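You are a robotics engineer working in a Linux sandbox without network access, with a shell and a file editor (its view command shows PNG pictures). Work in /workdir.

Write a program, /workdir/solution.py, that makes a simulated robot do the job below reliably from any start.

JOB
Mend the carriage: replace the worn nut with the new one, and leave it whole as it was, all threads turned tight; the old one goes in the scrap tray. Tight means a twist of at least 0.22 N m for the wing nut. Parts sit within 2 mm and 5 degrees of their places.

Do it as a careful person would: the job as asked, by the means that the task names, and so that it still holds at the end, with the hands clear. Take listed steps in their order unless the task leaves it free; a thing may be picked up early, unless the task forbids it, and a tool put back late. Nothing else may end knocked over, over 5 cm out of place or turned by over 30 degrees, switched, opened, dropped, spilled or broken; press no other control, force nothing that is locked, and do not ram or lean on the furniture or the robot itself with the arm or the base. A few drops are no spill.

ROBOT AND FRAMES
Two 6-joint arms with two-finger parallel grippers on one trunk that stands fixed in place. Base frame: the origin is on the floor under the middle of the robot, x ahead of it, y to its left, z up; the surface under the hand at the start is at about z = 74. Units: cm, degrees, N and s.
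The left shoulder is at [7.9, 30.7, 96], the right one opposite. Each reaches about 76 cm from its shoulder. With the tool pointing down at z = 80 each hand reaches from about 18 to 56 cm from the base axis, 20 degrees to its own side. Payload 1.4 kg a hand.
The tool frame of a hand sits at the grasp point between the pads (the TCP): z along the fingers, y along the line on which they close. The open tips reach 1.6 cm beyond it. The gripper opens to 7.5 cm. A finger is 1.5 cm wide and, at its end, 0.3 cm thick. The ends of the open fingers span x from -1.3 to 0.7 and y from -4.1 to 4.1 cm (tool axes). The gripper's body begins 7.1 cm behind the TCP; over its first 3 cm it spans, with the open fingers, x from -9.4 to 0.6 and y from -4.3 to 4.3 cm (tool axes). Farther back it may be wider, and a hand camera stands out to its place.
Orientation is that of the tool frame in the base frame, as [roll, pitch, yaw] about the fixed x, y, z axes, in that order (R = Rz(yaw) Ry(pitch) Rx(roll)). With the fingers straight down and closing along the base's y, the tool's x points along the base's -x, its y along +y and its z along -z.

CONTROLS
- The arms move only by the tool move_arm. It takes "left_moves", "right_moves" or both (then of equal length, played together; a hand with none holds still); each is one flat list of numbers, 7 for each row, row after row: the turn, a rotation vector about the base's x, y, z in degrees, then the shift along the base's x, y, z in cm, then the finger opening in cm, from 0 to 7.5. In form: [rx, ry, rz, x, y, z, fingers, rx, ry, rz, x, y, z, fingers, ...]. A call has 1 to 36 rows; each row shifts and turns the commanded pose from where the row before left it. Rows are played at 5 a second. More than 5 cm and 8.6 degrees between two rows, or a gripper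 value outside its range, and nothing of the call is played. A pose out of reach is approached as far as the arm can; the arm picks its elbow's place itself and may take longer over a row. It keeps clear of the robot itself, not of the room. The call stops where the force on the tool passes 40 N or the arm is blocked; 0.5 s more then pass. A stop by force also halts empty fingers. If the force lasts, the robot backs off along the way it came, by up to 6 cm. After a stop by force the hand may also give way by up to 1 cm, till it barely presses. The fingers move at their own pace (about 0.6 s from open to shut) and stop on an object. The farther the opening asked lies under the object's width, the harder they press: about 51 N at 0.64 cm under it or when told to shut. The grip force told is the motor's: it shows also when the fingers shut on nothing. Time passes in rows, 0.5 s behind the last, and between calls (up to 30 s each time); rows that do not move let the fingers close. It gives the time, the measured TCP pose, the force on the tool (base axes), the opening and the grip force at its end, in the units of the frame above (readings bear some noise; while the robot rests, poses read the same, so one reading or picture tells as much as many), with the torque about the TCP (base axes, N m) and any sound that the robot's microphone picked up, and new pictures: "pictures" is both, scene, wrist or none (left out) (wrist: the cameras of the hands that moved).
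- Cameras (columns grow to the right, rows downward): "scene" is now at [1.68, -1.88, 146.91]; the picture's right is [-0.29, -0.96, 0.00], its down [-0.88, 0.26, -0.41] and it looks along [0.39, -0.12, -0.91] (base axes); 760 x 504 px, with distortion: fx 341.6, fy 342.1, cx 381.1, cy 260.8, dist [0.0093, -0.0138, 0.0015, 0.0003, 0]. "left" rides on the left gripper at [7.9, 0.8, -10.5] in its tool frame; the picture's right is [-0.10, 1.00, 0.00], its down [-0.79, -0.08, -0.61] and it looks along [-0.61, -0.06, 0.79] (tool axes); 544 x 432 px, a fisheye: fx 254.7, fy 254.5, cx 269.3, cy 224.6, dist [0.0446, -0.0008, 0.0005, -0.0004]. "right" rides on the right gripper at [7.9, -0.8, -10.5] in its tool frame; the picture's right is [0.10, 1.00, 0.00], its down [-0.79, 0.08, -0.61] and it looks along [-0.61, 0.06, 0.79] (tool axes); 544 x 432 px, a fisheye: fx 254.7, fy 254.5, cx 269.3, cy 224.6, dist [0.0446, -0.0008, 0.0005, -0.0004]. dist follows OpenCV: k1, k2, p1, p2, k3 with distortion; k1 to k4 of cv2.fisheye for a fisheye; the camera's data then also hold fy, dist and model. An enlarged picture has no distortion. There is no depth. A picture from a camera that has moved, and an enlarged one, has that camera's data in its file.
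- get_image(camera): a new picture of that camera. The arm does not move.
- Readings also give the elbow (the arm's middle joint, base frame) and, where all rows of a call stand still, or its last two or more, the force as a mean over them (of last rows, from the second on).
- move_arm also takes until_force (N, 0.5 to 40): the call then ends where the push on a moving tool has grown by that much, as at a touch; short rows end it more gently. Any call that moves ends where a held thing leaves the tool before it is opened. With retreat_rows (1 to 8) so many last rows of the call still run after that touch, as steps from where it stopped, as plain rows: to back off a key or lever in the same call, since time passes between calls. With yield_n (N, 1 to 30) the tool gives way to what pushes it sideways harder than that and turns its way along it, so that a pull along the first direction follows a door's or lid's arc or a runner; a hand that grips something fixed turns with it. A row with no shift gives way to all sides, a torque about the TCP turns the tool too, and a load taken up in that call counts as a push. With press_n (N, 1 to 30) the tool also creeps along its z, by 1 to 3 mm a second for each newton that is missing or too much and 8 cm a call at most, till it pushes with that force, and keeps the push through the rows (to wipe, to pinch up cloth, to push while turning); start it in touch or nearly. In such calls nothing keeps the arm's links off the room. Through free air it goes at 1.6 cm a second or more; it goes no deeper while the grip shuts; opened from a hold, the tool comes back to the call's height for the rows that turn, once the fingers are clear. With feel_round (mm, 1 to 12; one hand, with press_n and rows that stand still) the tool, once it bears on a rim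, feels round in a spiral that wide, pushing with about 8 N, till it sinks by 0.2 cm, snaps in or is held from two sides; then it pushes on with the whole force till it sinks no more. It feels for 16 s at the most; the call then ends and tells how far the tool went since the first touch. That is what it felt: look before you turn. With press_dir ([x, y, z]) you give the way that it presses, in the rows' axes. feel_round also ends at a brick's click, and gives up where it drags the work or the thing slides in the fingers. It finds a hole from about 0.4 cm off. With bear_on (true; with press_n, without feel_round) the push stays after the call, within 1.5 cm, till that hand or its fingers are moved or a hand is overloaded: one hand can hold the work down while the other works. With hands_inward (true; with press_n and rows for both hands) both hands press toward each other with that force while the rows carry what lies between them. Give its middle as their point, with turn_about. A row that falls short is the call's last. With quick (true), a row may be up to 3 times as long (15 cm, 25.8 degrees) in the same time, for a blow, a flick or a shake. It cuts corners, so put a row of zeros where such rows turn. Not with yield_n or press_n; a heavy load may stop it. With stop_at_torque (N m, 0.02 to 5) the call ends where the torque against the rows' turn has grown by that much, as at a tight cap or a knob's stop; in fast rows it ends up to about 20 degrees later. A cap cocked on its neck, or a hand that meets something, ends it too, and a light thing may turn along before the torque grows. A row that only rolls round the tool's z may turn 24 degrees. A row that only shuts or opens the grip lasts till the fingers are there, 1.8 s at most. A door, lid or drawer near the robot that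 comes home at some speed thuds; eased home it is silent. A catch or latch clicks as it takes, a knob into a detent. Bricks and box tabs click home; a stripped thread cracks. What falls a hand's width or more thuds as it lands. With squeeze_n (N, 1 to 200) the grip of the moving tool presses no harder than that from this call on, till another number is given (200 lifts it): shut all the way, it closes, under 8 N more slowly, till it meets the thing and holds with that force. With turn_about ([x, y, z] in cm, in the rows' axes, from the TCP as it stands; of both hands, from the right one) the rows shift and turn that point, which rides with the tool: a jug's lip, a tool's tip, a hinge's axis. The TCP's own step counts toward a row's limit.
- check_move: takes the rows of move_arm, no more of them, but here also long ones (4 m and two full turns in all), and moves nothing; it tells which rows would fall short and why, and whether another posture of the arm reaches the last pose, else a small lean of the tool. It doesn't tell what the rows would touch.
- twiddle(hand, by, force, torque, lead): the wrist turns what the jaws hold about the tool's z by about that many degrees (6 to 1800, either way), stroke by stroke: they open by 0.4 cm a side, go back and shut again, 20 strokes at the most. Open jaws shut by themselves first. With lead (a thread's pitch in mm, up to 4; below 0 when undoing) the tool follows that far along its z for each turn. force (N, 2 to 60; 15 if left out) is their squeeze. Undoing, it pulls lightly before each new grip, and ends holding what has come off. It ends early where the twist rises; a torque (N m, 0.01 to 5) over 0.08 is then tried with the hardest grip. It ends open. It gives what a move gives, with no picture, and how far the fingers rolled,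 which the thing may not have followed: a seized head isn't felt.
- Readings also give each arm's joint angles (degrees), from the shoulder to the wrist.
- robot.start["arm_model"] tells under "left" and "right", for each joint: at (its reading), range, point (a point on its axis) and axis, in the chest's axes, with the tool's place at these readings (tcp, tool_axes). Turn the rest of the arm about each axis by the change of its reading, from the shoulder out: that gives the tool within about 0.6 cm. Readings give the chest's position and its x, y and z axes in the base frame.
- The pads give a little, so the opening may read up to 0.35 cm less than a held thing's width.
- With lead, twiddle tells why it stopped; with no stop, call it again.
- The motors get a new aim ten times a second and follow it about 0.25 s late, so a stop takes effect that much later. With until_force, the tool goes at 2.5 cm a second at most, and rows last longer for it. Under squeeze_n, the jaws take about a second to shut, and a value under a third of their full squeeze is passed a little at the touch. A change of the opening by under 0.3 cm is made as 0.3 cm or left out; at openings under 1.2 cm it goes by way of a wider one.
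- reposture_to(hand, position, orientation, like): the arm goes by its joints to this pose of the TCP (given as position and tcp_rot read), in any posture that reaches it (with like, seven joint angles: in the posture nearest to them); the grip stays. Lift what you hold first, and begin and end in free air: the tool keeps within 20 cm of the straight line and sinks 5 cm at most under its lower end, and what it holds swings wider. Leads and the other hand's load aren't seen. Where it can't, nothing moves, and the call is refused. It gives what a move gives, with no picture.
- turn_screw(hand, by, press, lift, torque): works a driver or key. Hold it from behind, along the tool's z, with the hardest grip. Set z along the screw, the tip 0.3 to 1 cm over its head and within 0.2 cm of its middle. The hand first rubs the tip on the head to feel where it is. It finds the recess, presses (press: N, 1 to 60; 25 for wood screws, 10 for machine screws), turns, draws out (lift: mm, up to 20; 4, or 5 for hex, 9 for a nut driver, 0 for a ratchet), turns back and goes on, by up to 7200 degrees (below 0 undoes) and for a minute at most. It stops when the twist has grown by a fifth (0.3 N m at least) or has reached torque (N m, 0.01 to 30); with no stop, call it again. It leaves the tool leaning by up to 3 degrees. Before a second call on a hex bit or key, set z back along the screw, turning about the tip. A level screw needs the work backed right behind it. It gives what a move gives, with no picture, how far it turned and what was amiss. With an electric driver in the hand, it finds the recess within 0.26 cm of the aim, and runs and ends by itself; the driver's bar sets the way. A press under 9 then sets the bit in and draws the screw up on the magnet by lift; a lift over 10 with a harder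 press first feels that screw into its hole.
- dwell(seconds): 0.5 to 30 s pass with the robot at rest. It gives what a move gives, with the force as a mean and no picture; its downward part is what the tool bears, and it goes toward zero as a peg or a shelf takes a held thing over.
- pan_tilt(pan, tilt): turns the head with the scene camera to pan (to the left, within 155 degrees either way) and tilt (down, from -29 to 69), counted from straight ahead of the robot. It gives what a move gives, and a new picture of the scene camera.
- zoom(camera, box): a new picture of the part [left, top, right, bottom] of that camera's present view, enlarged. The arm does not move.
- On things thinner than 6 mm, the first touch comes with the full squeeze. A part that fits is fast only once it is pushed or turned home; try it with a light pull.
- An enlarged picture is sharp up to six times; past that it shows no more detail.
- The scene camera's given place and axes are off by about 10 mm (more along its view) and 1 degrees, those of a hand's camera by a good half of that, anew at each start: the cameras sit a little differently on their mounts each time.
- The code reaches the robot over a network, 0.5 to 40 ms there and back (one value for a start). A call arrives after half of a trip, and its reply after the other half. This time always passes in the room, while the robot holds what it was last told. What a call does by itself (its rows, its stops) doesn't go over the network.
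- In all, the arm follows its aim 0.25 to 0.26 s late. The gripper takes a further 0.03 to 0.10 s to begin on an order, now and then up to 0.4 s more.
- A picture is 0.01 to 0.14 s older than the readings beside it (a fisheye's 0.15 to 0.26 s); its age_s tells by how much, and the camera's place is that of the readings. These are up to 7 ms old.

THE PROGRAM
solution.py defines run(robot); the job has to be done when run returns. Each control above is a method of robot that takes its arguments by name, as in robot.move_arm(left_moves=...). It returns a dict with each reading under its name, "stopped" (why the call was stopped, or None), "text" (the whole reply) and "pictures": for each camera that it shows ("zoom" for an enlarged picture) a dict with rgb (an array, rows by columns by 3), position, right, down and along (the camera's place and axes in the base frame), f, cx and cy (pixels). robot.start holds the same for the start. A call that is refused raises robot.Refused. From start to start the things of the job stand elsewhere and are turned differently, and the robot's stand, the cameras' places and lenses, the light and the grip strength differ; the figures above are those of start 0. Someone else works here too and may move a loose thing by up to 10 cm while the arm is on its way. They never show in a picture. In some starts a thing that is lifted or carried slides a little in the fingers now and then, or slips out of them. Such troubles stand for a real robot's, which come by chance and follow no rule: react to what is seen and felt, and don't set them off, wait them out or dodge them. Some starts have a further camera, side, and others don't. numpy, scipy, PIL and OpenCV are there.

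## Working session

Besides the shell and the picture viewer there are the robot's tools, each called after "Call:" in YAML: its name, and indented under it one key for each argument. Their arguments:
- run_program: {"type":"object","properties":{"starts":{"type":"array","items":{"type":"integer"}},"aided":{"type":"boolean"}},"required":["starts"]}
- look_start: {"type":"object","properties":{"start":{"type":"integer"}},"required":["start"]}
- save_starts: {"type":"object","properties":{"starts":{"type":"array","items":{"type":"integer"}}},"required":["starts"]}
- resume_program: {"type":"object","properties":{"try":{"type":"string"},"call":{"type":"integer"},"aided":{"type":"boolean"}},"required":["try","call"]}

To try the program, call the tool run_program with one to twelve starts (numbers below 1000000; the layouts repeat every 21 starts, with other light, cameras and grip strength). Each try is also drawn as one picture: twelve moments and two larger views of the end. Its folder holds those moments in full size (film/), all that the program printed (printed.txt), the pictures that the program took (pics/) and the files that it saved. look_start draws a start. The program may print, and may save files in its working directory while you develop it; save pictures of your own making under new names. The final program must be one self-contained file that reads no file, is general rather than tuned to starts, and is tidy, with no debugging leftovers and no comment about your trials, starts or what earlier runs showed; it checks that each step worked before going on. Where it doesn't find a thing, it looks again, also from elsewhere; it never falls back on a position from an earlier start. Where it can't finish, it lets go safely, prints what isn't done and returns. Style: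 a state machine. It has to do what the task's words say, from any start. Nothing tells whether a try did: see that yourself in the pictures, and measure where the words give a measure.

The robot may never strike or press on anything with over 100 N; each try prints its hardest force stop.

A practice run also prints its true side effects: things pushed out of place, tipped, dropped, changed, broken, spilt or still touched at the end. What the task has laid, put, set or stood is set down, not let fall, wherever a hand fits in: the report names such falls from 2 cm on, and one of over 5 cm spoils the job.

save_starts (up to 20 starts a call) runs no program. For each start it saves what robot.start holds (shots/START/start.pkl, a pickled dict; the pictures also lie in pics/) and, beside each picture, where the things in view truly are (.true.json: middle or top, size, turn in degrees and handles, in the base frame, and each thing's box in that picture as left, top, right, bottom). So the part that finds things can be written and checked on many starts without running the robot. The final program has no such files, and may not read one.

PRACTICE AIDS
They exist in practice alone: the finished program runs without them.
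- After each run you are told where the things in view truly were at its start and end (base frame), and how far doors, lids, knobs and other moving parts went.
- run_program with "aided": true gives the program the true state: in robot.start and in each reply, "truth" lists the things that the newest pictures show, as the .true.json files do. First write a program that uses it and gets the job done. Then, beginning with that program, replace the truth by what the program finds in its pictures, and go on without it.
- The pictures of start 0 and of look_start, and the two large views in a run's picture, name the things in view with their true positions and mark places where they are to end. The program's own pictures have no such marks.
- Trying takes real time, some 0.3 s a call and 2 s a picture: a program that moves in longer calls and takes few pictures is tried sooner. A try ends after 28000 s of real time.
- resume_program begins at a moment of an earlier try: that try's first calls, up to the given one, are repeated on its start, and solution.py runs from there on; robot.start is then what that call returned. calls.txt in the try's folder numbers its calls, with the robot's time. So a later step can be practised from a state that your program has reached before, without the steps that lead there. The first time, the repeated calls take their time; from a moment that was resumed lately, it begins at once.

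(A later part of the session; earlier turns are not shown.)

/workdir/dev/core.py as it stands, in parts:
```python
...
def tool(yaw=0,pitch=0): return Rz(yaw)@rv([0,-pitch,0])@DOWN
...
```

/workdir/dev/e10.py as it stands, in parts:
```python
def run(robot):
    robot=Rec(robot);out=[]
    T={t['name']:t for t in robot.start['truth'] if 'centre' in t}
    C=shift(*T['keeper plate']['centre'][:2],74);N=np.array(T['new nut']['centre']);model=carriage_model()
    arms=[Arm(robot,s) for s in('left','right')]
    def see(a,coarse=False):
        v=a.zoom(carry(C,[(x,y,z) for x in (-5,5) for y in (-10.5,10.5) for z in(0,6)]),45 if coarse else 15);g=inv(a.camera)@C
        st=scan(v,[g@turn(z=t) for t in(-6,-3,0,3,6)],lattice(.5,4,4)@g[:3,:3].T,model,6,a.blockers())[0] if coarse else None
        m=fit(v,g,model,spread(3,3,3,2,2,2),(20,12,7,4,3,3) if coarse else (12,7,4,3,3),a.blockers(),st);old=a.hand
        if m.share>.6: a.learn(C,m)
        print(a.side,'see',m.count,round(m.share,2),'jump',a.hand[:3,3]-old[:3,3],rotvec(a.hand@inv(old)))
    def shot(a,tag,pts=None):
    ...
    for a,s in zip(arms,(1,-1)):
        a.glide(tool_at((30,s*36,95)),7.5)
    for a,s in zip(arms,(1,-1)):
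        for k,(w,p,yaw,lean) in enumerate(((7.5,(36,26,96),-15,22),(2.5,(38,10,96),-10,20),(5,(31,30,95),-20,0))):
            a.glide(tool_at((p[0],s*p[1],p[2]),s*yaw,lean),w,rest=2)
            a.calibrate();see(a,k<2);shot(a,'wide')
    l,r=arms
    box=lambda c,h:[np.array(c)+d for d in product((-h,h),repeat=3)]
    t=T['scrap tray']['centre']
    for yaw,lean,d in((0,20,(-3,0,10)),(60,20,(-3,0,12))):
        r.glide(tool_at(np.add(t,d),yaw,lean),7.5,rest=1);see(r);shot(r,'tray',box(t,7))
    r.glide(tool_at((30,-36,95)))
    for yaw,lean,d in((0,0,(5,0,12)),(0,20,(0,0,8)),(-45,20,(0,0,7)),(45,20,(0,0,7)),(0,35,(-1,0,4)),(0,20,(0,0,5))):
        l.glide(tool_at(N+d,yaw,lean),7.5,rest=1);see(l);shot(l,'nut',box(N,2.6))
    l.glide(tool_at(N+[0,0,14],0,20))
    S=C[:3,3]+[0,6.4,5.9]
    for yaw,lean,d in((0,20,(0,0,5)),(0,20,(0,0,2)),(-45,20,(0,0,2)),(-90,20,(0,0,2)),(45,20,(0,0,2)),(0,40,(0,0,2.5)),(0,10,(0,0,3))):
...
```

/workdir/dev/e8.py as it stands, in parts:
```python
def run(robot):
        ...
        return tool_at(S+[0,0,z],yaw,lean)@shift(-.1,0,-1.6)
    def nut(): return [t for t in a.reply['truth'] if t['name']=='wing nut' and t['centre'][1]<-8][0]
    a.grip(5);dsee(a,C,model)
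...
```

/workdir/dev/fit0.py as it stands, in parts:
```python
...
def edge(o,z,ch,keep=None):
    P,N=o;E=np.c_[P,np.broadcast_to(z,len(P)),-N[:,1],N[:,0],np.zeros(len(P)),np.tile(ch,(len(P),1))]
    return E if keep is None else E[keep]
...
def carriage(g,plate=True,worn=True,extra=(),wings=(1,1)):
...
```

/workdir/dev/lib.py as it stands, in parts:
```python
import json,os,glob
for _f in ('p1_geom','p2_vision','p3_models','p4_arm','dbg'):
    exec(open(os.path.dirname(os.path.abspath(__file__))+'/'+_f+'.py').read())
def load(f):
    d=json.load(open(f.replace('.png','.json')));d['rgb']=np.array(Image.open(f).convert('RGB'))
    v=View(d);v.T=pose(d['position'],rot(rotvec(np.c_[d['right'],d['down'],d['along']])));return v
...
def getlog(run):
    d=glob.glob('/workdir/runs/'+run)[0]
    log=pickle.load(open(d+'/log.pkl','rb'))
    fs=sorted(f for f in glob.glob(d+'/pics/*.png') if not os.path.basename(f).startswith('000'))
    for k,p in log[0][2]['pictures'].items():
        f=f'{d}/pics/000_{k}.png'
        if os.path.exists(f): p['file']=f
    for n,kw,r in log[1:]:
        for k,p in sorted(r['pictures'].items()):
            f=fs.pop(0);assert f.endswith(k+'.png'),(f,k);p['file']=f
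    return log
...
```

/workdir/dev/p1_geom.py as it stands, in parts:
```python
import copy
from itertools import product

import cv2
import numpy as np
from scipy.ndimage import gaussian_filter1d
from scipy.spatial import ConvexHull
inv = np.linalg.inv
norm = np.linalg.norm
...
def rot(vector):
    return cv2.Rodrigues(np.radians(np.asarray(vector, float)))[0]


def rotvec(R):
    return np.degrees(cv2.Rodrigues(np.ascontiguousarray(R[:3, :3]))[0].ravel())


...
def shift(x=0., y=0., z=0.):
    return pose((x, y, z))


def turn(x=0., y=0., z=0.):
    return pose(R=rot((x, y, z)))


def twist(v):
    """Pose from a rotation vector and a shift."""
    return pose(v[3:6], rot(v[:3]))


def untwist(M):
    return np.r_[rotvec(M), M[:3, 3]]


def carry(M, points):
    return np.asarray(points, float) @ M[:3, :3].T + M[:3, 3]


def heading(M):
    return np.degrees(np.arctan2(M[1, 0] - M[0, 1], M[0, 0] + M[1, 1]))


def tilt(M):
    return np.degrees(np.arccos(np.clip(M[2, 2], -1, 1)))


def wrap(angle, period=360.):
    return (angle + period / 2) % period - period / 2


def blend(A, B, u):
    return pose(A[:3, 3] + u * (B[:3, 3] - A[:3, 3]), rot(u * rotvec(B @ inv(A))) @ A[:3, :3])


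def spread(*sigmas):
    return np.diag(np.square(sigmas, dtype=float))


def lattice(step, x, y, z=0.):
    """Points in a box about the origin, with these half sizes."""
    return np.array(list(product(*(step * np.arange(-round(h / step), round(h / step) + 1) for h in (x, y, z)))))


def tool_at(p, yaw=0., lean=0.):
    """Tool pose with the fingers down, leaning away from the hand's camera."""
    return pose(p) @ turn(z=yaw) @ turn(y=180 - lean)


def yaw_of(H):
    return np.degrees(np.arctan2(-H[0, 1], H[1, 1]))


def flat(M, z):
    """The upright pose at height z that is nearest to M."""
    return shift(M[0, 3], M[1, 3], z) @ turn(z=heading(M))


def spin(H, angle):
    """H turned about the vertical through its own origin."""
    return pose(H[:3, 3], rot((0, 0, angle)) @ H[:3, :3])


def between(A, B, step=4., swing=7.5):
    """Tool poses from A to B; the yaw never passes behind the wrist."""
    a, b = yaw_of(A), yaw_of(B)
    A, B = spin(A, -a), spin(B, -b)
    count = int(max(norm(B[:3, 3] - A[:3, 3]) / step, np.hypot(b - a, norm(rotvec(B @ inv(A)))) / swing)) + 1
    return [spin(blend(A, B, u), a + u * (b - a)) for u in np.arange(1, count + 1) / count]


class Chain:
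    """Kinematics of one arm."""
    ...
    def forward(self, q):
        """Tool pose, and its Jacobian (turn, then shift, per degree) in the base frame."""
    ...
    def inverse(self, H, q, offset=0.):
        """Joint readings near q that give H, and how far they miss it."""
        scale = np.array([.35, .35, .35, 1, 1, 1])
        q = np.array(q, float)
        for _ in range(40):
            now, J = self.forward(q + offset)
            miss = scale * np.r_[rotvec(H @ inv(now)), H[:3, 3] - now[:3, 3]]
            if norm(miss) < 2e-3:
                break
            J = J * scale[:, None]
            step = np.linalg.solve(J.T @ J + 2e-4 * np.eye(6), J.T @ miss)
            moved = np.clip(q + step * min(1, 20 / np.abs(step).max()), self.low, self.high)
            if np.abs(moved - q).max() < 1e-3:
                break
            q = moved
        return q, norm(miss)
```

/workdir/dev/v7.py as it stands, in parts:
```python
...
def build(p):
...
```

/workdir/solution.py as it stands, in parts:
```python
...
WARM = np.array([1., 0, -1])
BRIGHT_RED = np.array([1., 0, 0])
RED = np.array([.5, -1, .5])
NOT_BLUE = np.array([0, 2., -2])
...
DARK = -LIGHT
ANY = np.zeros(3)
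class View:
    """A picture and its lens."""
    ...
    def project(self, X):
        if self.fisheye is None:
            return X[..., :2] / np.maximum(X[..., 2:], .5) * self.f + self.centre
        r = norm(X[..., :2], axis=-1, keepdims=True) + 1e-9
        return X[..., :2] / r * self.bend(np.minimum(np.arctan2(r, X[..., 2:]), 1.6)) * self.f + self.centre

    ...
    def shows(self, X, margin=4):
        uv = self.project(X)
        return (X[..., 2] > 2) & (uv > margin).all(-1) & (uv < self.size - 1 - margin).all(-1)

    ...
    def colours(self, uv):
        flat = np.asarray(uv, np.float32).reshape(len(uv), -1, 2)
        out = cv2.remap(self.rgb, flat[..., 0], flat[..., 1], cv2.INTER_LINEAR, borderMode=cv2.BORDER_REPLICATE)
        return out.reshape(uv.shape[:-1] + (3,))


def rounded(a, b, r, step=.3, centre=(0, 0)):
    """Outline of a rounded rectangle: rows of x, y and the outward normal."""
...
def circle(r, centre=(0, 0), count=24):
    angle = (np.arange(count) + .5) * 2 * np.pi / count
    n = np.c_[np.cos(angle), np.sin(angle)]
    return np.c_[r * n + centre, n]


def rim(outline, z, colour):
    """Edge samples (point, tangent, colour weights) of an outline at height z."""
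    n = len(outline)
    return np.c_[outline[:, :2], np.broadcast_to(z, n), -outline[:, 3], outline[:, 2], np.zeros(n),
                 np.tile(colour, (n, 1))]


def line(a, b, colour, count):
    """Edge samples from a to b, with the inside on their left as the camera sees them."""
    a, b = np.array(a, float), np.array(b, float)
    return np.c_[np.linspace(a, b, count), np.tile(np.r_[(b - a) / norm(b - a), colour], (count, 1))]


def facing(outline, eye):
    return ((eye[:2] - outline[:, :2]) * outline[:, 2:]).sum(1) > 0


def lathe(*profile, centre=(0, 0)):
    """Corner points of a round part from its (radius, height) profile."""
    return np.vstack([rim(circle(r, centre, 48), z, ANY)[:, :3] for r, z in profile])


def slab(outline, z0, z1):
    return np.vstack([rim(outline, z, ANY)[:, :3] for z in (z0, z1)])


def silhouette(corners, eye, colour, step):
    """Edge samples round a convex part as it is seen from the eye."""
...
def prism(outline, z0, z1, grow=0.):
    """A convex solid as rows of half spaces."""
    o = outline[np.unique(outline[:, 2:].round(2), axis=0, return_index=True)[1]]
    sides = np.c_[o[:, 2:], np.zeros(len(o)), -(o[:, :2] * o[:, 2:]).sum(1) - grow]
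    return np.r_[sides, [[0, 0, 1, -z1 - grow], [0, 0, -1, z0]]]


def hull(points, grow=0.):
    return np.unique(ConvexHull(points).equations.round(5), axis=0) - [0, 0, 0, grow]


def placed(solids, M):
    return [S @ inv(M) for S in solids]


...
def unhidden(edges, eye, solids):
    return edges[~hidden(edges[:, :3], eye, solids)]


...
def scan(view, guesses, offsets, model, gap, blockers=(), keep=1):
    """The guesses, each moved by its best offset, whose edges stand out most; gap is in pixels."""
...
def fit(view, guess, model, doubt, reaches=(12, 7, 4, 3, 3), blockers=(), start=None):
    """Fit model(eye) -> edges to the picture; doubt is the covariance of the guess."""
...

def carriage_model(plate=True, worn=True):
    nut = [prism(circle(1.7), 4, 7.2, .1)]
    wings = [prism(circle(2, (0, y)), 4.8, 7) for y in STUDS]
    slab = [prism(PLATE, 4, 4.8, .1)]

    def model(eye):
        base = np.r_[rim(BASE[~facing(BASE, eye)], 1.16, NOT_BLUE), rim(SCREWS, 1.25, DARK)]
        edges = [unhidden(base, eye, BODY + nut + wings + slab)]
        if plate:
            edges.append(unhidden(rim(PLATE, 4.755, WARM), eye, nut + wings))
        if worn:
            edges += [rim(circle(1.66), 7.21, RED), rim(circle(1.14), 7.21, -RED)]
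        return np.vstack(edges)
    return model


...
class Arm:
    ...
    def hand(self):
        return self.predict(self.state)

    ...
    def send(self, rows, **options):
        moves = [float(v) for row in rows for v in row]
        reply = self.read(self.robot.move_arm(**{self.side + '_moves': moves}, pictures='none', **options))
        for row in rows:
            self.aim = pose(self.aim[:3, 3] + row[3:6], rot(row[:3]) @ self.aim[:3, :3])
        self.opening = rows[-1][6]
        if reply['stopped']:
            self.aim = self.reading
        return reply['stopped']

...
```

View /workdir/pics/m.png

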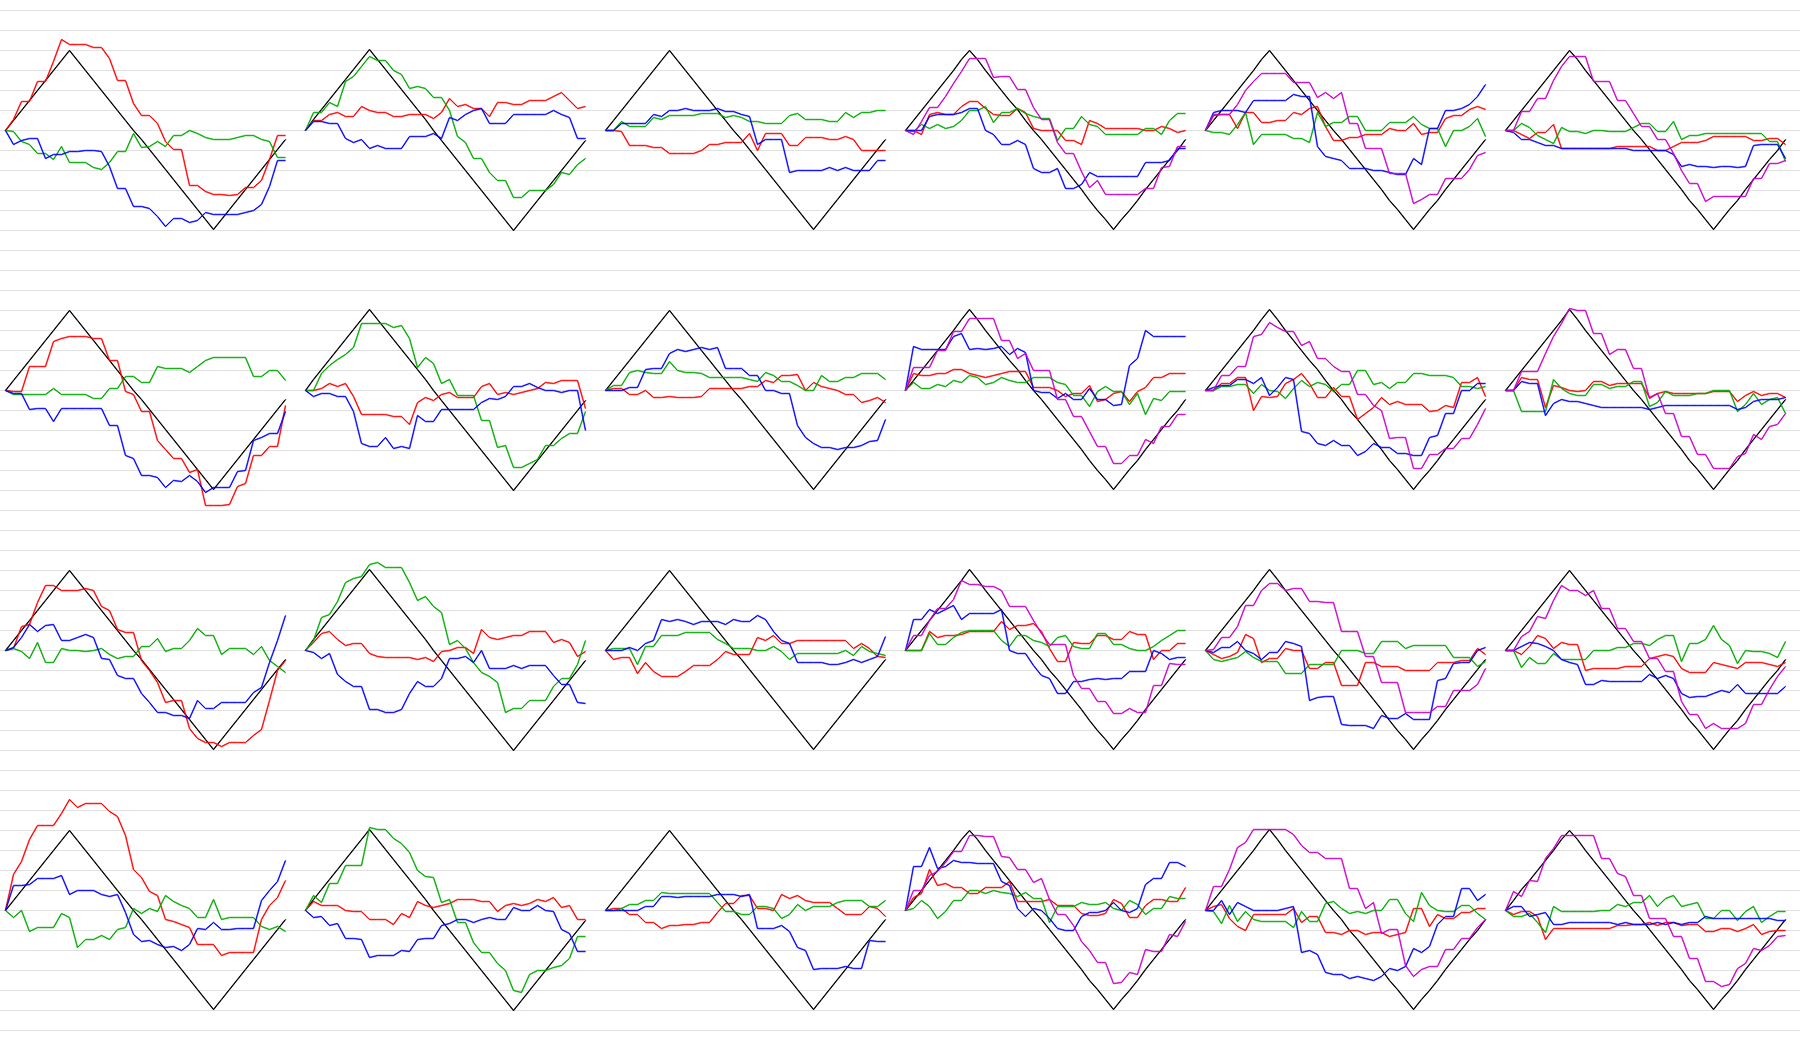

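```bash
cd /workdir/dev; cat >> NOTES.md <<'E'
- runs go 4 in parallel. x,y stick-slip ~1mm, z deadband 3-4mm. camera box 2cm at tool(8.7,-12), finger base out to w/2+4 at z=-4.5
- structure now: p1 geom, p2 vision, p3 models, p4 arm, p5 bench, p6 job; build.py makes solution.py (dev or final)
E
python3 - <<'E'
s=open('p1_geom.py').read()
s=s.replace("import copy\nfrom itertools import product\n","import copy\nfrom dataclasses import dataclass\nfrom itertools import product\n")
s=s.replace('''        q = np.array(q, float)
        for _ in range(40):
            now, J = self.forward(q + offset)
            miss = scale * np.r_[rotvec(H @ inv(now)), H[:3, 3] - now[:3, 3]]
            if norm(miss) < 2e-3:
                break
            J = J * scale[:, None]
            step = np.linalg.solve(J.T @ J + 2e-4 * np.eye(6), J.T @ miss)
            moved = np.clip(q + step * min(1, 20 / np.abs(step).max()), self.low, self.high)
            if np.abs(moved - q).max() < 1e-3:
                break
            q = moved
        return q, norm(miss)
''','''        q = np.array(q, float)
        for _ in range(30):
            now, J = self.forward(q + offset)
            miss = scale * np.r_[rotvec(H @ inv(now)), H[:3, 3] - now[:3, 3]]
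            if norm(miss) < 2e-3:
                break
            J = J * scale[:, None]
            for _ in range(2):
                step = np.linalg.solve(J.T @ J + 2e-4 * np.eye(6), J.T @ miss)
                J = J * ~(((q <= self.low) & (step < 0)) | ((q >= self.high) & (step > 0)))
            moved = np.clip(q + step * 20 / max(20, np.abs(step).max()), self.low, self.high)
            if np.abs(moved - q).max() < 5e-3:
                break
            q = moved
        return q, norm(miss)
''')
open('p1_geom.py','w').write(s)
E
cat > p3_models.py <<'E'


# ---------------------------------------------------------------- shapes

def finger_edges(width):
    """The fingers' outer edges and ends as the hand's camera sees them."""
    edges = []
    for s in (-1, 1):
        for sections in (((1.35, .33), (-.6, .668)), ((-1.2, .792), (-3.5, 1.735))):
            ends = [(.62 - .006 * z, s * (width / 2 + thick), z) for z, thick in sections]
            edges.append(line(*ends[::-s], DARK, 10))
        y = s * (width / 2 + .19)
        edges.append(line((.61, y + .04, 1.6), (.61, y - .04, 1.6), DARK, 3))
    return np.vstack(edges)


FINGER = [(1.6, -.4, .3), (-.85, -2.8, .7), (-3.5, -7, 1.8), (-4.5, -9.4, 4)]  # z, back edge's x, thickness


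def hand_solids(width, grow=.2):
    fingers = [hull([(x, s * (width / 2 + y), z) for z, back, thick in FINGER[i:i + 2]
                     for x in (.65, back) for y in (0, thick)], grow) for s in (-1, 1) for i in range(3)]
    return fingers + [hull(list(product((-9.4, .8), (-8, 8), (-4.5, -12))))]


def hand_points(width):
    """Points on the underside of the hand and its camera; the first four are the fingertips."""
    fingers = [(x, s * (width / 2 + thick), z) for z, back, thick in FINGER for x in (.6, back) for s in (-1, 1)]
    body = product((.6, -4.4, -9.6), (-3, 0, 3), [-5.5])
    camera = product((2, 5, 7.5, 9.5), (-1.5, 1.5), [-10.8])
    return np.array([*fingers, *body, *camera])


@dataclass
class Shape:
    """A kind of thing, in a frame on its underside with y along its length."""
    edges: callable          # eye -> edge samples
    solids: list             # prisms that cover it
    size: tuple              # half width, half length, height
    tint: float              # its blueness is below this, the table's being 1
    area: float              # of its patch of colour from above
    grip_width: float = 0.
    grip_height: float = 0.  # of the fingertips
    grip_yaw: float = None   # None for a round thing


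def block(a, b, r, z0, z1, centre=(0, 0)):
    return prism(rounded(a + .08, b + .08, r, centre=centre), z0, z1 - .06)


STUDS = (-6.4, 6.4)
PITCH = .125        # of the studs' thread
THREAD = .7         # height over the plate at which a wing nut comes off its thread
PLATE_SEAT, NUT_SEAT, WING_SEAT, STUD_TOP, TRAY_FLOOR = 4., 3.2, 4.8, 5.9, .4

BASE_RIM = rounded(4.99, 10.48, 0, .4)
SCREW_RIMS = np.vstack([circle(.5, (x, y), 12) for x in (-3.895, 3.895) for y in (-9.39, 9.39)])
BODY = [block(3.2, 3.2, .6, 1.2, 4), block(1.9, 8, 1, 1.2, 4)] + [block(.4, .4, .4, 4, STUD_TOP, (0, y)) for y in STUDS]
PLATE_RIM = rounded(2.5, 8, .9)
HOLE_RIMS = np.vstack([circle(.5, (0, y), 12) for y in STUDS] + [circle(1.9)])
WING = [(.64, .4), (.82, .38), (1.3, .6), (1.795, 1.15), (1.905, 1.8), (1.742, 2.115), (1.55, 2.19), (1.098, 2.19),
        (.642, 1.17)]
WING_PARTS = [np.array([(x, s * r, z) for r, z in WING for x in (-.195, .195)]) for s in (-1, 1)]
WING_PARTS.append(lathe((.72, 0), (.853, .13), (.853, 1.075)))
WING_HULLS = [hull(part, -.02) for part in WING_PARTS]
FLANGE_RIM = np.array([(2.19 * np.sign(x), y, np.sign(x), 0) if abs(x) > 2.19 else (x, y, nx, ny)
                       for x, y, nx, ny in circle(2.485, count=60)])
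BARREL = lathe((1.8, .8), (1.8, 3.88), (1.65, 4))
BARREL_HULL = [hull(BARREL, -.02)]
TRAY_CORNERS = slab(rounded(6, 6.5, 1), 0, 2.8)


def base_edges(eye):
    far = BASE_RIM[~facing(BASE_RIM, eye)]
    return unhidden(np.r_[rim(far, 1.16, NOT_BLUE), rim(SCREW_RIMS, 1.25, DARK)], eye, BODY)


def bare_carriage_edges(eye):
    return base_edges(eye)


def whole_carriage_edges(eye):
    nut, plate = block(1.8, 1.8, 1.8, 4, 7.2), block(2.5, 8, .9, 4, 4.8)
    edges = np.r_[base_edges(eye), rim(PLATE_RIM, PLATE_SEAT + .755, WARM), ring_edges(NUT_SEAT)]
    return unhidden(edges, eye, [nut, plate] + [block(.9, 1.9, .9, 4.8, 7, (0, y)) for y in STUDS])


def plate_edges(eye):
    return rim(PLATE_RIM, .755, WARM)


def wing_nut_edges(eye):
    return unhidden(np.vstack([silhouette(part, eye, ANY, .12) for part in WING_PARTS]), eye, WING_HULLS)


def ring_edges(z):
    return np.r_[rim(circle(1.66), z + 4.01, RED), rim(circle(1.14), z + 4.01, -RED)]


def barrel_edges(eye):
    edges = silhouette(BARREL, eye, ANY, .25)
    return edges[edges[:, 2] > 1.2]


def worn_nut_edges(eye):
    sides = barrel_edges(eye)
    return np.r_[sides[sides[:, 2] < 3.8], ring_edges(0)]


def new_nut_edges(eye):
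    top, bore = circle(1.8, count=40), circle(1.)
    return np.r_[barrel_edges(eye), unhidden(rim(FLANGE_RIM, .8, BRIGHT_RED), eye, BARREL_HULL),
                 rim(top[facing(top, eye)], 3.88, BRIGHT_RED), rim(bore[~facing(bore, eye)], 3.85, -BRIGHT_RED)]


def tray_edges(eye):
    return silhouette(TRAY_CORNERS, eye, WARM, .4)


NUT_SOLIDS = [block(2.2, 2.5, 2, 0, .8), block(1.8, 1.8, 1.8, .8, 4)]
TRAY_SOLIDS = [block(6, 6.5, 0, 0, TRAY_FLOOR)] + [block(.15, 6.5, 0, 0, 2.8, (x, 0)) for x in (-5.85, 5.85)] \
    + [block(6, .15, 0, 0, 2.8, (0, y)) for y in (-6.35, 6.35)]
WHOLE_CARRIAGE = Shape(whole_carriage_edges, BODY + [block(5, 10.5, 0, 0, 1.2)], (5, 10.5, 6), -.4, 85)
BARE_CARRIAGE = Shape(bare_carriage_edges, WHOLE_CARRIAGE.solids, (5, 10.5, 6), -.4, 85)
PLATE = Shape(plate_edges, [block(2.5, 8, .9, 0, .8)], (2.5, 8, .8), -.4, 70, 5., .08, 90.)
WING_NUT = Shape(wing_nut_edges, [block(.85, .85, .85, 0, 1.1), block(.2, 1.9, .2, .4, 2.2)], (.85, 1.9, 2.2),
                 .65, 4, 3.8, .28, 0.)
WORN_NUT = Shape(worn_nut_edges, NUT_SOLIDS, (2.5, 2.5, 4), 0, 24, 3.6, 1.8)
NEW_NUT = Shape(new_nut_edges, NUT_SOLIDS, (2.5, 2.5, 4), -.4, 24, 3.6, 1.8)
TRAY = Shape(tray_edges, TRAY_SOLIDS, (6, 6.5, 2.8), -.4, 170)
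E
cat > p4_arm.py <<'E'


# ---------------------------------------------------------------- one arm

class Setback(Exception):
    """A step did not work as it should."""


class Arm:
    """An arm, its camera, and a Kalman filter for how far the true hand is from the read one.

    The filter's state is: joint offsets, joint play, a twist of the base and a twist of the tool.
    """
    SPREAD = np.r_[1.5, 2, 2.5, 2.5, 2.5, 3, .25, .4, .5, .5, .5, .4, .3, .3, 4, 4, 4, 1, .6, .6, .6, .15, .1, .2]

    def __init__(self, robot, side):
        start = robot.start
        self.robot, self.side = robot, side
        self.sign = 1 if side == 'left' else -1
        self.chain = Chain(start['arm_model'][side], np.array(start['chest position']))
        self.state = np.zeros(24)
        self.cov = np.diag(self.SPREAD ** 2)
        self.q = self.chain.home
        self.read(start)
        self.aim, self.opening = self.reading, min(self.width, 7.5)
        picture = start['pictures'][side]
        self.lens = View(picture)
        axes = rot(rotvec(np.c_[picture['right'], picture['down'], picture['along']]))
        self.mount = inv(self.reading) @ pose(picture['position'], axes)
        self.mount_doubt = spread(.7, .7, .7, .8, .8, .8)
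        self.load, self.resting, self.sightings, self.calibrations = None, False, 0, 0

    def read(self, reply):
        key = self.side + '_'
        roll, pitch, yaw = reply[key + 'tcp_rot']
        self.reading = pose(reply[key + 'position']) @ turn(z=yaw) @ turn(y=pitch) @ turn(x=roll)
        q = self.chain.inverse(self.reading, np.array(reply[key + 'joint angles'])[Chain.MOVING])[0]
        kept = np.exp(-np.abs(q - self.q).max() / 60)
        fade = np.r_[np.ones(6), np.full(6, kept), np.ones(12)]
        self.state = self.state * fade
        self.cov = self.cov * np.outer(fade, fade) + np.diag((1 - fade ** 2) * self.SPREAD ** 2)
        self.q, self.width, self.torque = q, reply[key + 'grip_width'], np.array(reply[key + 'torque'])
        self.hand = self.predict(self.state)
        self.reply = reply  # DEV

    def predict(self, x):
        return twist(x[12:18]) @ self.chain.forward(self.q + x[:6] + x[6:12])[0] @ twist(x[18:])

    @property
    def camera(self):
        return self.hand @ self.mount

    def learn(self, known, match, loose=False):
        """Take in a sighting of a thing at a known pose; of a loose thing, only its height and tilt count."""
        free = 100. if loose else 0.
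        noise = inv(match.information + 1e-3 * np.eye(6)) + spread(.1, .1, .1, .01, .01, .01)
        noise += spread(loose * .5, loose * .5, free, free, free, loose * .08)

        def error(x):
            return untwist(inv(match.M) @ inv(self.predict(x) @ self.mount) @ known)

        x = self.state
        for _ in range(2):
            e = error(x)
            J = np.stack([error(x + 1e-2 * d) - e for d in np.eye(24)], 1) * 1e2
            gain = self.cov @ J.T @ inv(J @ self.cov @ J.T + noise)
            x = self.state - gain @ (e + J @ (self.state - x))
        self.state, self.cov = x, self.cov - gain @ J @ self.cov
        self.hand = self.predict(x)
        self.sightings += not loose

    def joints_for(self, H, near):
        x = self.state
        return self.chain.inverse(inv(twist(x[12:18])) @ H @ inv(twist(x[18:])), near, x[:6] + x[6:12])

    def slack(self, H, near):
        """Joint readings for H, and the degrees that they keep from their limits; negative out of reach."""
        q, miss = self.joints_for(H, near)
        return q, -miss if miss > .02 else min((q - self.chain.low).min(), (self.chain.high - q).min())

    def send(self, rows, **options):
        moves = [float(v) for row in rows for v in row]
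        reply = self.robot.move_arm(**{self.side + '_moves': moves}, pictures='none', **options)
        self.read(reply)
        for row in rows:
            self.aim = pose(self.aim[:3, 3] + row[3:6], rot(row[:3]) @ self.aim[:3, :3])
        self.opening, self.resting = rows[-1][6], False
        if reply['stopped']:
            self.aim = self.reading
            raise Setback(f"the {self.side} arm was stopped: {reply['stopped']}")

    def follow(self, poses, opening=None, step=4.8, swing=8.4, rest=1, **options):
        """Move through true poses."""
        opening = self.opening if opening is None else opening
        rows, q, at = [], self.q, self.aim
        for H in poses:
            q = self.joints_for(H, q)[0]
            goal = self.chain.forward(q)[0]
            change = np.r_[rotvec(goal @ inv(at)), goal[:3, 3] - at[:3, 3]]
            count = int(max(norm(change[:3]) / swing, norm(change[3:]) / step)) + 1
            rows += [np.r_[change / count, opening]] * count
            at = goal
        rows += [np.r_[np.zeros(6), opening]] * rest
        for i in range(0, len(rows), 36):
            self.send(rows[i:i + 36], **options)

    def glide(self, goal, step=1.):
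        self.follow(between(self.hand, goal, step), step=step + .5)

    def nudge(self, *changes):
        """Small turns and shifts from the commanded pose."""
        self.send([np.r_[change, self.opening] for change in changes])

    def grip(self, opening, **options):
        self.send([np.r_[np.zeros(6), opening]], **options)

    def miss(self, H):
        return np.r_[rotvec(H @ inv(self.hand)), H[:3, 3] - self.hand[:3, 3]]

    def settle(self, H, across=.1, up=.12, tries=4):
        """Work the joints' friction out of the hand's pose."""
        for _ in range(tries):
            miss = self.miss(H)
            if norm(miss[3:5]) < across and abs(miss[5]) < up and norm(miss[:3]) < 8 * across:
                return
            self.nudge(np.clip(miss * [.6, .6, .6, .7, .7, 1], -1, 1))

    def zoom(self, points, margin=15):
        """An enlarged picture of the given true points."""
        uv = self.lens.project(carry(inv(self.camera), points))
        low, high = np.clip([uv.min(0) - margin, uv.max(0) + margin], 0, self.lens.size)
        half = np.clip((high - low).max() / 2, 50, 170)
        middle = np.clip((low + high) / 2, half, self.lens.size - half)
        box = [int(v) for v in np.r_[middle - half, middle + half]]
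        return View(self.robot.zoom(camera=self.side, box=box)['pictures']['zoom'])

    def look(self):
        return View(self.robot.get_image(camera=self.side)['pictures'][self.side])

    def calibrate(self):
        """Find where the camera truly sits from its picture of the fingers."""
        edges = finger_edges(self.width)
        view, guess = self.zoom(carry(self.hand, edges[:, :3]), 35), inv(self.mount)
        for start in scan(view, [guess], lattice(.15, 1.5, 1.5, 2.4), lambda eye: edges, 4):
            match = fit(view, guess, lambda eye: edges, self.mount_doubt, (8, 5, 3, 3), start=start)
            if match.share > .7:
                self.mount, self.mount_doubt = inv(match.M), inv(inv(self.mount_doubt) + match.information)
                self.calibrations += 1
E
cat > p5_bench.py <<'E'


# ---------------------------------------------------------------- the things on the table

TABLE = 74.
TRUNK = 18.         # the robot's own body reaches this far forward
CELL = .25
GRID = np.stack(np.meshgrid(np.arange(TRUNK, 80, CELL), np.arange(-62, 56, CELL), indexing='ij'), -1)
UPRIGHT = spread(1.5, 1.5, 5, .5, .5, .5)
ANYHOW = spread(6, 6, 6, .5, .5, .5)
ON_STUD = spread(1.5, 1.5, 10, .02, .02, .3)


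def on_grid(layer, points):
    index = np.round((points[..., :2] - GRID[0, 0]) / CELL).astype(int)
    return layer[tuple(np.moveaxis(np.clip(index, 0, np.array(layer.shape) - 1), -1, 0))]


def chart(view, camera, height):
    """Blueness and lightness of a level plane as the picture shows it, the table's being 1."""
    X = carry(inv(camera), np.dstack([GRID, np.full(GRID.shape[:2], TABLE + height)]))
    red, green, blue = np.moveaxis(view.colours(view.project(X)), -1, 0)
    seen = view.shows(X) & (red + green + blue > 30) & (norm(X, axis=-1) < 3 * (camera[2, 3] - TABLE))
    blueness = (blue - red) / (blue + red + 1)
    table = seen & (blueness > .12)
    if not table.any():
        raise Setback('the table is not in view')
    return [np.where(seen, layer / np.median(layer[table]), np.nan) for layer in (blueness, green)]


def patches(mask, low, high):
    """Connected parts of a chart's mask whose area lies between low and high."""
    count, labels, stats, _ = cv2.connectedComponentsWithStats(mask.astype(np.uint8))
    return [labels == i for i in range(1, count) if low < stats[i, cv2.CC_STAT_AREA] * CELL ** 2 < high]


class Thing:
    """A thing rests at a pose, rides in a hand at an offset, or is lost."""

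    def __init__(self, name, shape):
        self.name, self.shape = name, shape
        self.rest, self.holder, self.offset, self.lost = None, None, None, True

    @property
    def pose(self):
        return self.holder.hand @ self.offset if self.holder else self.rest

    def lay(self, M):
        if self.holder:
            self.holder.load = None
        self.rest, self.holder, self.lost = M, None, False

    def ride(self, arm):
        self.offset, self.holder, arm.load = inv(arm.hand) @ self.pose, arm, self

    def corners(self, margin=0.):
        a, b, height = self.shape.size
        return np.array(list(product((-a - margin, a + margin), (-b - margin, 0, b + margin), (0, height))))

    def grasp(self, M, yaw, lean):
        """The tool's pose for a grip on this thing standing at M."""
        height = self.shape.grip_height + .5 * np.sin(np.radians(lean))
        return tool_at(carry(M, (0, 0, height)), yaw, lean) @ shift(-.1, 0, -1.6)

    @property
    def opening(self):
        return self.shape.grip_width + 1.6


class Bench:
    """What the hands' cameras have shown of the table and the things on it."""

    def __init__(self):
        self.carriage, self.tray = Thing('carriage', WHOLE_CARRIAGE), Thing('scrap tray', TRAY)
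        self.plate = Thing('keeper plate', PLATE)
        self.worn, self.new = Thing('worn nut', WORN_NUT), Thing('new nut', NEW_NUT)
        self.wings = [Thing('wing nut', WING_NUT) for _ in STUDS]
        self.things = [self.carriage, self.tray, self.plate, self.worn, self.new, *self.wings]
        self.free = np.zeros(GRID.shape[:2], bool)
        self.white = self.free.copy()
        self.leaflet = np.zeros(self.free.shape)

    def seat(self, thing):
        """Where a part belongs on the carriage."""
        if thing in self.wings:
            return self.carriage.pose @ shift(0, STUDS[self.wings.index(thing)], WING_SEAT)
        return self.carriage.pose @ shift(z=PLATE_SEAT if thing is self.plate else NUT_SEAT)

    def height(self, thing):
        return thing.pose[2, 3] - self.seat(thing)[2, 3]

    def is_over_seat(self, thing, within=1.):
        return not thing.lost and norm((thing.pose - self.seat(thing))[:2, 3]) < within

    def others(self, thing):
        return [other for other in self.things if other is not thing and not other.lost]

    def heights(self, points, margin, but=None):
        """How high the things reach under these points."""
        top = np.where(points[..., 0] < TRUNK, 25, on_grid(self.leaflet, points)) + TABLE
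        for thing in self.others(but):
            if not thing.holder:
                X = carry(inv(flat(thing.pose, 0)), points)
                for S in thing.shape.solids:
                    inside = (X @ S[:-2, :3].T + S[:-2, 3]).max(-1) < margin
                    top = np.maximum(top, inside * (thing.pose[2, 3] - S[-2, 3]))
        return top

    def map(self, arm, view):
        """Note the bare table, and the leaflet as a slope that rises from its front edge."""
        blueness, lightness = chart(view, arm.camera, 0)
        self.free |= blueness > .75
        self.white |= (np.abs(blueness) < .5) & (lightness > 1.4) & (GRID[..., 0] > 30)
        outline = np.zeros(self.free.shape, np.uint8)
        for patch in patches(self.white & ~self.free, 25, np.inf):
            cv2.fillConvexPoly(outline, cv2.convexHull(cv2.findNonZero(patch.astype(np.uint8))), 1)
        outline = cv2.dilate(outline & ~self.free, cv2.getStructuringElement(cv2.MORPH_ELLIPSE, (15, 15)))
        self.leaflet = outline * np.minimum(2 + 2.75 * CELL * np.cumsum(outline, axis=0), 27)

    def sight(self, arm, thing, guesses, offsets, doubt, view=None):
        """Fit the thing's edges near one of the guessed poses, moved by one of the offsets."""
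        step = max(np.diff(np.unique(offsets)).max(initial=0), .05)
        if view is None:
            reach = np.abs(offsets).max()
            view = arm.zoom(np.vstack([carry(M, thing.corners(reach)) for M in guesses]), 10)
        to_camera = inv(arm.camera)
        blockers = placed(hand_solids(arm.width), inv(arm.mount))
        for other in self.others(thing):
            blockers += placed(other.shape.solids, to_camera @ other.pose)
        gap = float(np.clip(.7 * step * view.f[0] / norm((to_camera @ guesses[0])[:3, 3]), 2, 8))
        starts = scan(view, [to_camera @ M for M in guesses], offsets @ to_camera[:3, :3].T,
                      thing.shape.edges, gap, blockers, keep=2)
        reaches = (round(3 * gap) + 2, round(1.5 * gap) + 2, 4, 3, 3)
        matches = [fit(view, M, thing.shape.edges, doubt, reaches, blockers) for M in starts]
        best = max(matches, key=lambda match: match.count * match.share, default=None)
        dsight(self, arm, thing, guesses, offsets, doubt, view, best)  # DEV
        return best if best and best.share > .66 and best.count >= 30 else None

    def see_carriage(self, arm, view=None):
        """Correct the arm's filter by the carriage, if enough of it is in view."""
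        C = self.carriage.pose
        X = carry(inv(arm.camera) @ C, self.carriage.corners())
        if arm.lens.shows(X).sum() >= 4 and norm(X, axis=1).min() < 40:
            match = self.sight(arm, self.carriage, [C], lattice(.2, .8, .8), UPRIGHT, view)
            if match and norm((arm.camera @ match.M - C)[:3, 3]) < 1.5:
                arm.learn(C, match)
                return True
        return False

    def accept_standing(self, arm, thing, match, z):
        """Take a match for the thing standing upright at height z, if it is one."""
        if not match or tilt(arm.camera @ match.M) > 6 or abs((arm.camera @ match.M)[2, 3] - z) > 1.2:
            return False
        arm.learn(flat(arm.camera @ match.M, z), match, loose=True)
        thing.lay(flat(arm.camera @ match.M, z))
        return True

    def see_standing(self, arm, thing, turns=(-8, 0, 8), reach=1.):
        guesses = [thing.pose @ turn(z=angle) for angle in turns]
        match = self.sight(arm, thing, guesses, lattice(.1, reach, reach), UPRIGHT)
        return self.accept_standing(arm, thing, match, thing.pose[2, 3])

    def see_near_seat(self, arm, thing, rise):
        """Measure a part that lies on the carriage, up to rise over its seat."""
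        low = flat(thing.pose, self.seat(thing)[2, 3] + rise / 2)
        match = self.sight(arm, thing, [low @ turn(z=angle) for angle in (-5, 0, 5)],
                           lattice(.1, .3, .3, rise / 2), UPRIGHT)
        if match:
            thing.lay(arm.camera @ match.M)
        return bool(match)

    def see_on_stud(self, arm, wing):
        """Measure a wing nut's angle and height on its stud."""
        seat = self.seat(wing)
        view = arm.zoom(carry(seat, lattice(4, 4, 4)), 25)
        self.see_carriage(arm, view)
        guesses = [seat @ shift(z=.4) @ turn(z=angle) for angle in range(0, 180, 6)]
        match = self.sight(arm, wing, guesses, lattice(.08, 0, 0, .56), ON_STUD, view)
        if match:
            wing.lay(arm.camera @ match.M)
        return bool(match)

    def see_held(self, arm):
        """Measure how the load sits in the fingers."""
        thing = arm.load
        grip = arm.hand @ shift(z=1.2)
        guesses = [grip @ turn(y=angle) @ inv(grip) @ thing.pose for angle in range(-12, 13, 4)]
        offsets = lattice(.1, .7, 0, .7) @ arm.hand[:3, :3].T
        match = self.sight(arm, thing, guesses, offsets, ANYHOW)
        if match:
            thing.offset = arm.mount @ match.M
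        return bool(match)

    def candidates(self, arm, thing, view):
        """Places of the patches of colour that may be this thing."""
        shape = thing.shape
        mask = chart(view, arm.camera, WING_SEAT if thing is self.carriage else shape.size[2] / 2)[0] < shape.tint
        places = [np.r_[GRID[patch].mean(0), TABLE] for patch in patches(mask, shape.area / 4, shape.area * 2.5)]
        if thing is not self.carriage:
            places = [p for p in places if self.heights(p, .3, thing) < TABLE + 1]
        last = arm.hand if thing.pose is None else thing.pose
        return sorted(places, key=lambda p: norm(p - last[:3, 3]))[:4]

    def spot(self, arm, thing, view):
        """Search a wide picture for a loose thing on the table."""
        step, reach = (.4, 3.2) if thing.shape.area > 50 else (.15, 1.5)
        for place in self.candidates(arm, thing, view):
            guesses = [pose(place) @ turn(z=angle) for angle in range(0, 180, 10)]
            match = self.sight(arm, thing, guesses, lattice(step, reach, reach), UPRIGHT)
            if self.accept_standing(arm, thing, match, TABLE):
                return True
        return False

    def spot_carriage(self, arm, view):
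        """Search a wide picture for the carriage while the camera's pose is still rough."""
        eye = arm.camera[:3, 3]
        for place in self.candidates(arm, self.carriage, view):
            guesses = [pose(eye + scale * (place - eye)) @ turn(z=angle)
                       for scale in (1, .9, 1.1) for angle in range(-90, 90, 6)]
            match = self.sight(arm, self.carriage, guesses, lattice(.6, 4.2, 4.2), spread(4, 4, 5, 3, 3, 3))
            if match and match.count > 80 and tilt(arm.camera @ match.M) < 12:
                if self.carriage.lost:
                    self.carriage.lay(flat(arm.camera @ match.M, TABLE))
                    for part in (self.plate, self.worn, *self.wings):
                        part.lay(self.seat(part))
                flip = round(heading(inv(self.carriage.pose) @ arm.camera @ match.M) / 180) * 180
                arm.learn(self.carriage.pose @ turn(z=flip), match)
                return True
        return False
E
cat > p6_job.py <<'E'


# ---------------------------------------------------------------- choosing and making moves

YAWS = np.arange(-135, 136, 7.5)
LEANS = (12, 18, 24, 30, 36, 42, 48)
HOVER = 3.5
NO_WAY = 100.
FULL_SQUEEZE = 200
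LOOKOUTS = [  # x, y (to the arm's own side), z, yaw, lean, opening
    (37, 12, 96, -10, 18, 7.5), (36, 28, 96, -10, 22, 2.5), (31, 24, 95, -20, 0, 5), (35, 0, 95, -30, 10, 6.5),
    (42, 20, 94, 20, 25, 3.5), (34, 38, 94, 15, 10, 7), (44, 6, 94, -40, 25, 4.5), (27, 10, 94, -50, 0, 3)]


@dataclass
class Plan:
    cost: float
    arm: Arm
    lean: float
    yaw: float      # of the tool as it takes the thing
    goal: np.ndarray


class Handler:
    """Finds, picks, carries and puts things with either arm."""

    def __init__(self, robot):
        self.arms = [Arm(robot, side) for side in ('left', 'right')]
        self.bench = Bench()

    def travel(self, arm, goal, opening=None):
        """Go to a pose low over the things, with the other arm out of the way."""
        for other in self.arms:
            if other is not arm:
                self.withdraw(other)
        self.skim(arm, goal, opening)

    def withdraw(self, arm):
        if not arm.resting:
            self.skim(arm, tool_at((30, arm.sign * 40, TABLE + 22)))
            arm.resting = True

    def skim(self, arm, goal, opening=None):
        points = hand_points(max(arm.width, opening or 0))
        room, step = 3., 3.5
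        if arm.load:
            points = np.r_[points, carry(arm.load.offset, lattice(2, *arm.load.shape.size[:2]))]
            room, step = 1.4, 2.
        routes = []
        for detour in (0, 8, 14):
            middle = shift(x=-detour) @ between(arm.hand, goal, 1e3, 1e3)[0]
            middle[:] = spin(blend(spin(arm.hand, -yaw_of(arm.hand)), spin(middle, -yaw_of(middle)), .5),
                             (yaw_of(arm.hand) + yaw_of(goal)) / 2)
            path = np.array([arm.hand] + between(arm.hand, middle, step) + between(middle, goal, step))
            X = np.array([carry(H, points) for H in path])
            lift = np.maximum((self.bench.heights(X, 2.) + room - X[..., 2]).max(1), 0)
            path[:, 2, 3] = maximum_filter1d(path[:, 2, 3] + lift, 3) * (lift.max() > 0) + path[:, 2, 3] * (lift.max() == 0)
            routes.append((lift.max() + 2 * lift.mean() + .2 * detour, detour, path))
        path = min(routes)[2]
        arm.follow([path[0], *path, path[-1], goal], opening, step=step + .5)

    def costs(self, arm, thing, M, lean, hover=HOVER):
        """How awkward a grip on the thing at M is, for each of the tool's yaws."""
        costs = np.full(len(YAWS), NO_WAY)
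        offset = M[:2, 3] - arm.chain.points[0, :2]
        if norm(offset) > 75:
            return costs
        ahead = np.degrees(np.arctan2(offset[1], offset[0]))
        poses = [thing.grasp(M, yaw, lean) for yaw in YAWS]
        X = np.array([carry(H, hand_points(thing.opening)) for H in poses])
        room = X[..., 2] - self.bench.heights(X, .8, thing)
        room = np.minimum(room[:, :4].min(1) + 2.5, room[:, 4:].min(1))
        first = np.argmin(np.abs(YAWS - ahead))
        for indices in (range(first, len(YAWS)), range(first, -1, -1)):
            q = arm.chain.home
            for i in indices:
                q, slack = arm.slack(poses[i], q)
                if slack > 2:
                    slack = min(slack, arm.slack(shift(z=hover) @ poses[i], q)[1] + 1.5)
                if slack < -8:
                    break
                if slack > 2 and room[i] > 1.2:
                    costs[i] = lean / 12 + abs(YAWS[i] - ahead) / 120 + 4 / slack + max(0, 2.4 - room[i])
        return costs

    def best_put(self, costs, M, yaw, goal, any_heading):
        """Cost and pose for putting down at goal what stands at M and is gripped at this yaw."""
        needed = wrap(heading(goal) - heading(M), 180)
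        turns = YAWS - yaw if any_heading else needed + np.array([-180, 0, 180])
        total = np.interp(yaw + turns, YAWS, costs, NO_WAY, NO_WAY) + np.abs(turns) / 180
        return total.min(), pose(goal[:3, 3]) @ turn(z=heading(M) + turns[total.argmin()])

    def plan(self, thing, goal, any_heading):
        """The best way for one arm to take a thing to goal, or None."""
        M, plans = thing.pose, []
        yaws = YAWS
        if thing.shape.grip_yaw is not None:
            yaws = wrap(heading(M) + thing.shape.grip_yaw, 180) + np.array([-180, 0, 180])
        for lean, arm in product(LEANS, self.arms):
            if plans and min(plan.cost for plan in plans) < lean / 6 + .5:
                break
            takes = np.interp(yaws, YAWS, self.costs(arm, thing, M, lean), NO_WAY, NO_WAY)
            if takes.min() < 10:
                puts = self.costs(arm, thing, goal, lean)
                for yaw, take in zip(yaws, takes):
                    put, end = self.best_put(puts, M, yaw, goal, any_heading)
                    if max(take, put) < 10:
                        plans.append(Plan(take + put, arm, lean, yaw, end))
        return min(plans, key=lambda plan: plan.cost, default=None)

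    def spots(self, thing, near):
        """Bare places on the table, with room for the fingers, nearest first."""
        bench = self.bench
        a, b = thing.shape.size[:2] if thing is bench.plate else (2.5, 2.5)
        R = flat(bench.carriage.pose, 0)[:3, :3]
        places = lattice(1.5, 12, 33) + (38, 0, TABLE)
        places = places[on_grid(bench.free, places[:, None] + lattice(1, a + 1, b + 1) @ R.T).all(1)]
        around = lattice(1.5, a + 2.5, b + 1.5) @ R.T
        places = places[(bench.heights(places[:, None] + around, 1.2, thing) < TABLE + .1).all(1)]
        spots = []
        for place in sorted(places, key=lambda p: norm(p[:2] - near[:2])):
            if len(spots) < 10 and all(norm(place - spot[:3, 3]) > 4 for spot in spots):
                spots.append(pose(place, R))
        return spots

    def look_out(self, arm, x, y, z, yaw, lean, opening):
        self.travel(arm, tool_at((x, arm.sign * y, z), arm.sign * yaw, lean), opening)
        return arm.look()

    def find(self, thing):
        """Look for a lost thing: first round its last place, then all over the table."""
        views = [(arm, lookout) for lookout in LOOKOUTS[:1] for arm in self.arms]
        views += [(arm, lookout) for arm in self.arms for lookout in LOOKOUTS[1:]]
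        if thing.pose is not None:
            x, y = thing.pose[:2, 3]
            arm = self.arms[int(y < 0)]
            x, y = np.clip(x, 32, 52), arm.sign * y
            views = [(arm, (x - 2, y + dy, TABLE + 18, yaw, x - 28, 7.5)) for dy, yaw in ((0, 0), (5, -35), (-5, 25))] + views
        for arm, lookout in views:
            view = self.look_out(arm, *lookout)
            self.bench.see_carriage(arm)
            if self.bench.spot(arm, thing, view):
                return
        raise Setback(f'the {thing.name} was not found')

    def close_on(self, arm, thing, width, squeeze=FULL_SQUEEZE):
        arm.grip(0, squeeze_n=squeeze)
        if abs(arm.width - width + .1) > .35:
            arm.grip(0)
        if abs(arm.width - width + .1) > .35:
            raise Setback(f'the grip on the {thing.name} missed')

    def check_load(self, arm):
        thing = arm.load
        if arm.width < thing.shape.grip_width - .8:
            thing.lay(thing.pose)
            thing.lost = True
            raise Setback(f'the {thing.name} slipped out of the fingers')

    def pick(self, thing, plan):
        arm, bench = plan.arm, self.bench
        start = thing.pose

        def grasp():
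            turned = 0 if thing.shape.grip_yaw is None else heading(inv(start) @ thing.pose)
            return thing.grasp(thing.pose, plan.yaw + turned, plan.lean)

        def look():
            bench.see_carriage(arm)
            on_carriage = bench.is_over_seat(thing)
            if not (bench.see_near_seat(arm, thing, 1.) if on_carriage else bench.see_standing(arm, thing)):
                thing.lost = not on_carriage
                raise Setback(f'the {thing.name} is not where it was')

        self.travel(arm, shift(z=HOVER) @ grasp(), thing.opening)
        look()
        arm.glide(shift(z=.4) @ grasp())
        look()
        arm.settle(grasp(), tries=6)
        self.close_on(arm, thing, thing.shape.grip_width)
        thing.ride(arm)
        self.lift_clear(arm)

    def lift_clear(self, arm):
        """Raise the load straight off whatever passes through it."""
        thing, bench = arm.load, self.bench
        rise = 1.4
        if bench.is_over_seat(thing):
            rise = self.entry(thing) + .8 - bench.height(thing)
        arm.nudge(*[(0, 0, 0, 0, 0, .4)] * max(1, int(rise / .4 + 1)), np.zeros(6))
        self.check_load(arm)
        bench.see_held(arm)

    def entry(self, thing):
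        """The height over its seat at which a part first meets the carriage."""
        if thing in self.bench.wings:
            return STUD_TOP - WING_SEAT
        return NUT_SEAT + NEW_NUT.size[2] - PLATE_SEAT if thing is self.bench.plate else PLATE_SEAT - NUT_SEAT

    def bring(self, arm, goal, over):
        self.travel(arm, shift(z=over) @ goal @ inv(arm.load.offset))
        self.check_load(arm)
        self.bench.see_carriage(arm)

    def release(self, arm, M):
        thing = arm.load
        arm.grip(thing.opening)
        thing.lay(M)
        arm.nudge(*[(0, 0, 0, 0, 0, HOVER / 4)] * 4, np.zeros(6))
        self.bench.see_carriage(arm)

    def set_down(self, arm, goal):
        """Stand the load on a level surface."""
        thing = arm.load
        self.bench.see_held(arm)
        H = goal @ inv(thing.offset)
        arm.glide(shift(z=.3) @ H, .6)
        self.sink(arm, shift(z=-.15) @ H, .7)
        self.release(arm, flat(thing.pose, goal[2, 3]))
        if not self.bench.see_standing(arm, thing):
            thing.lost = True

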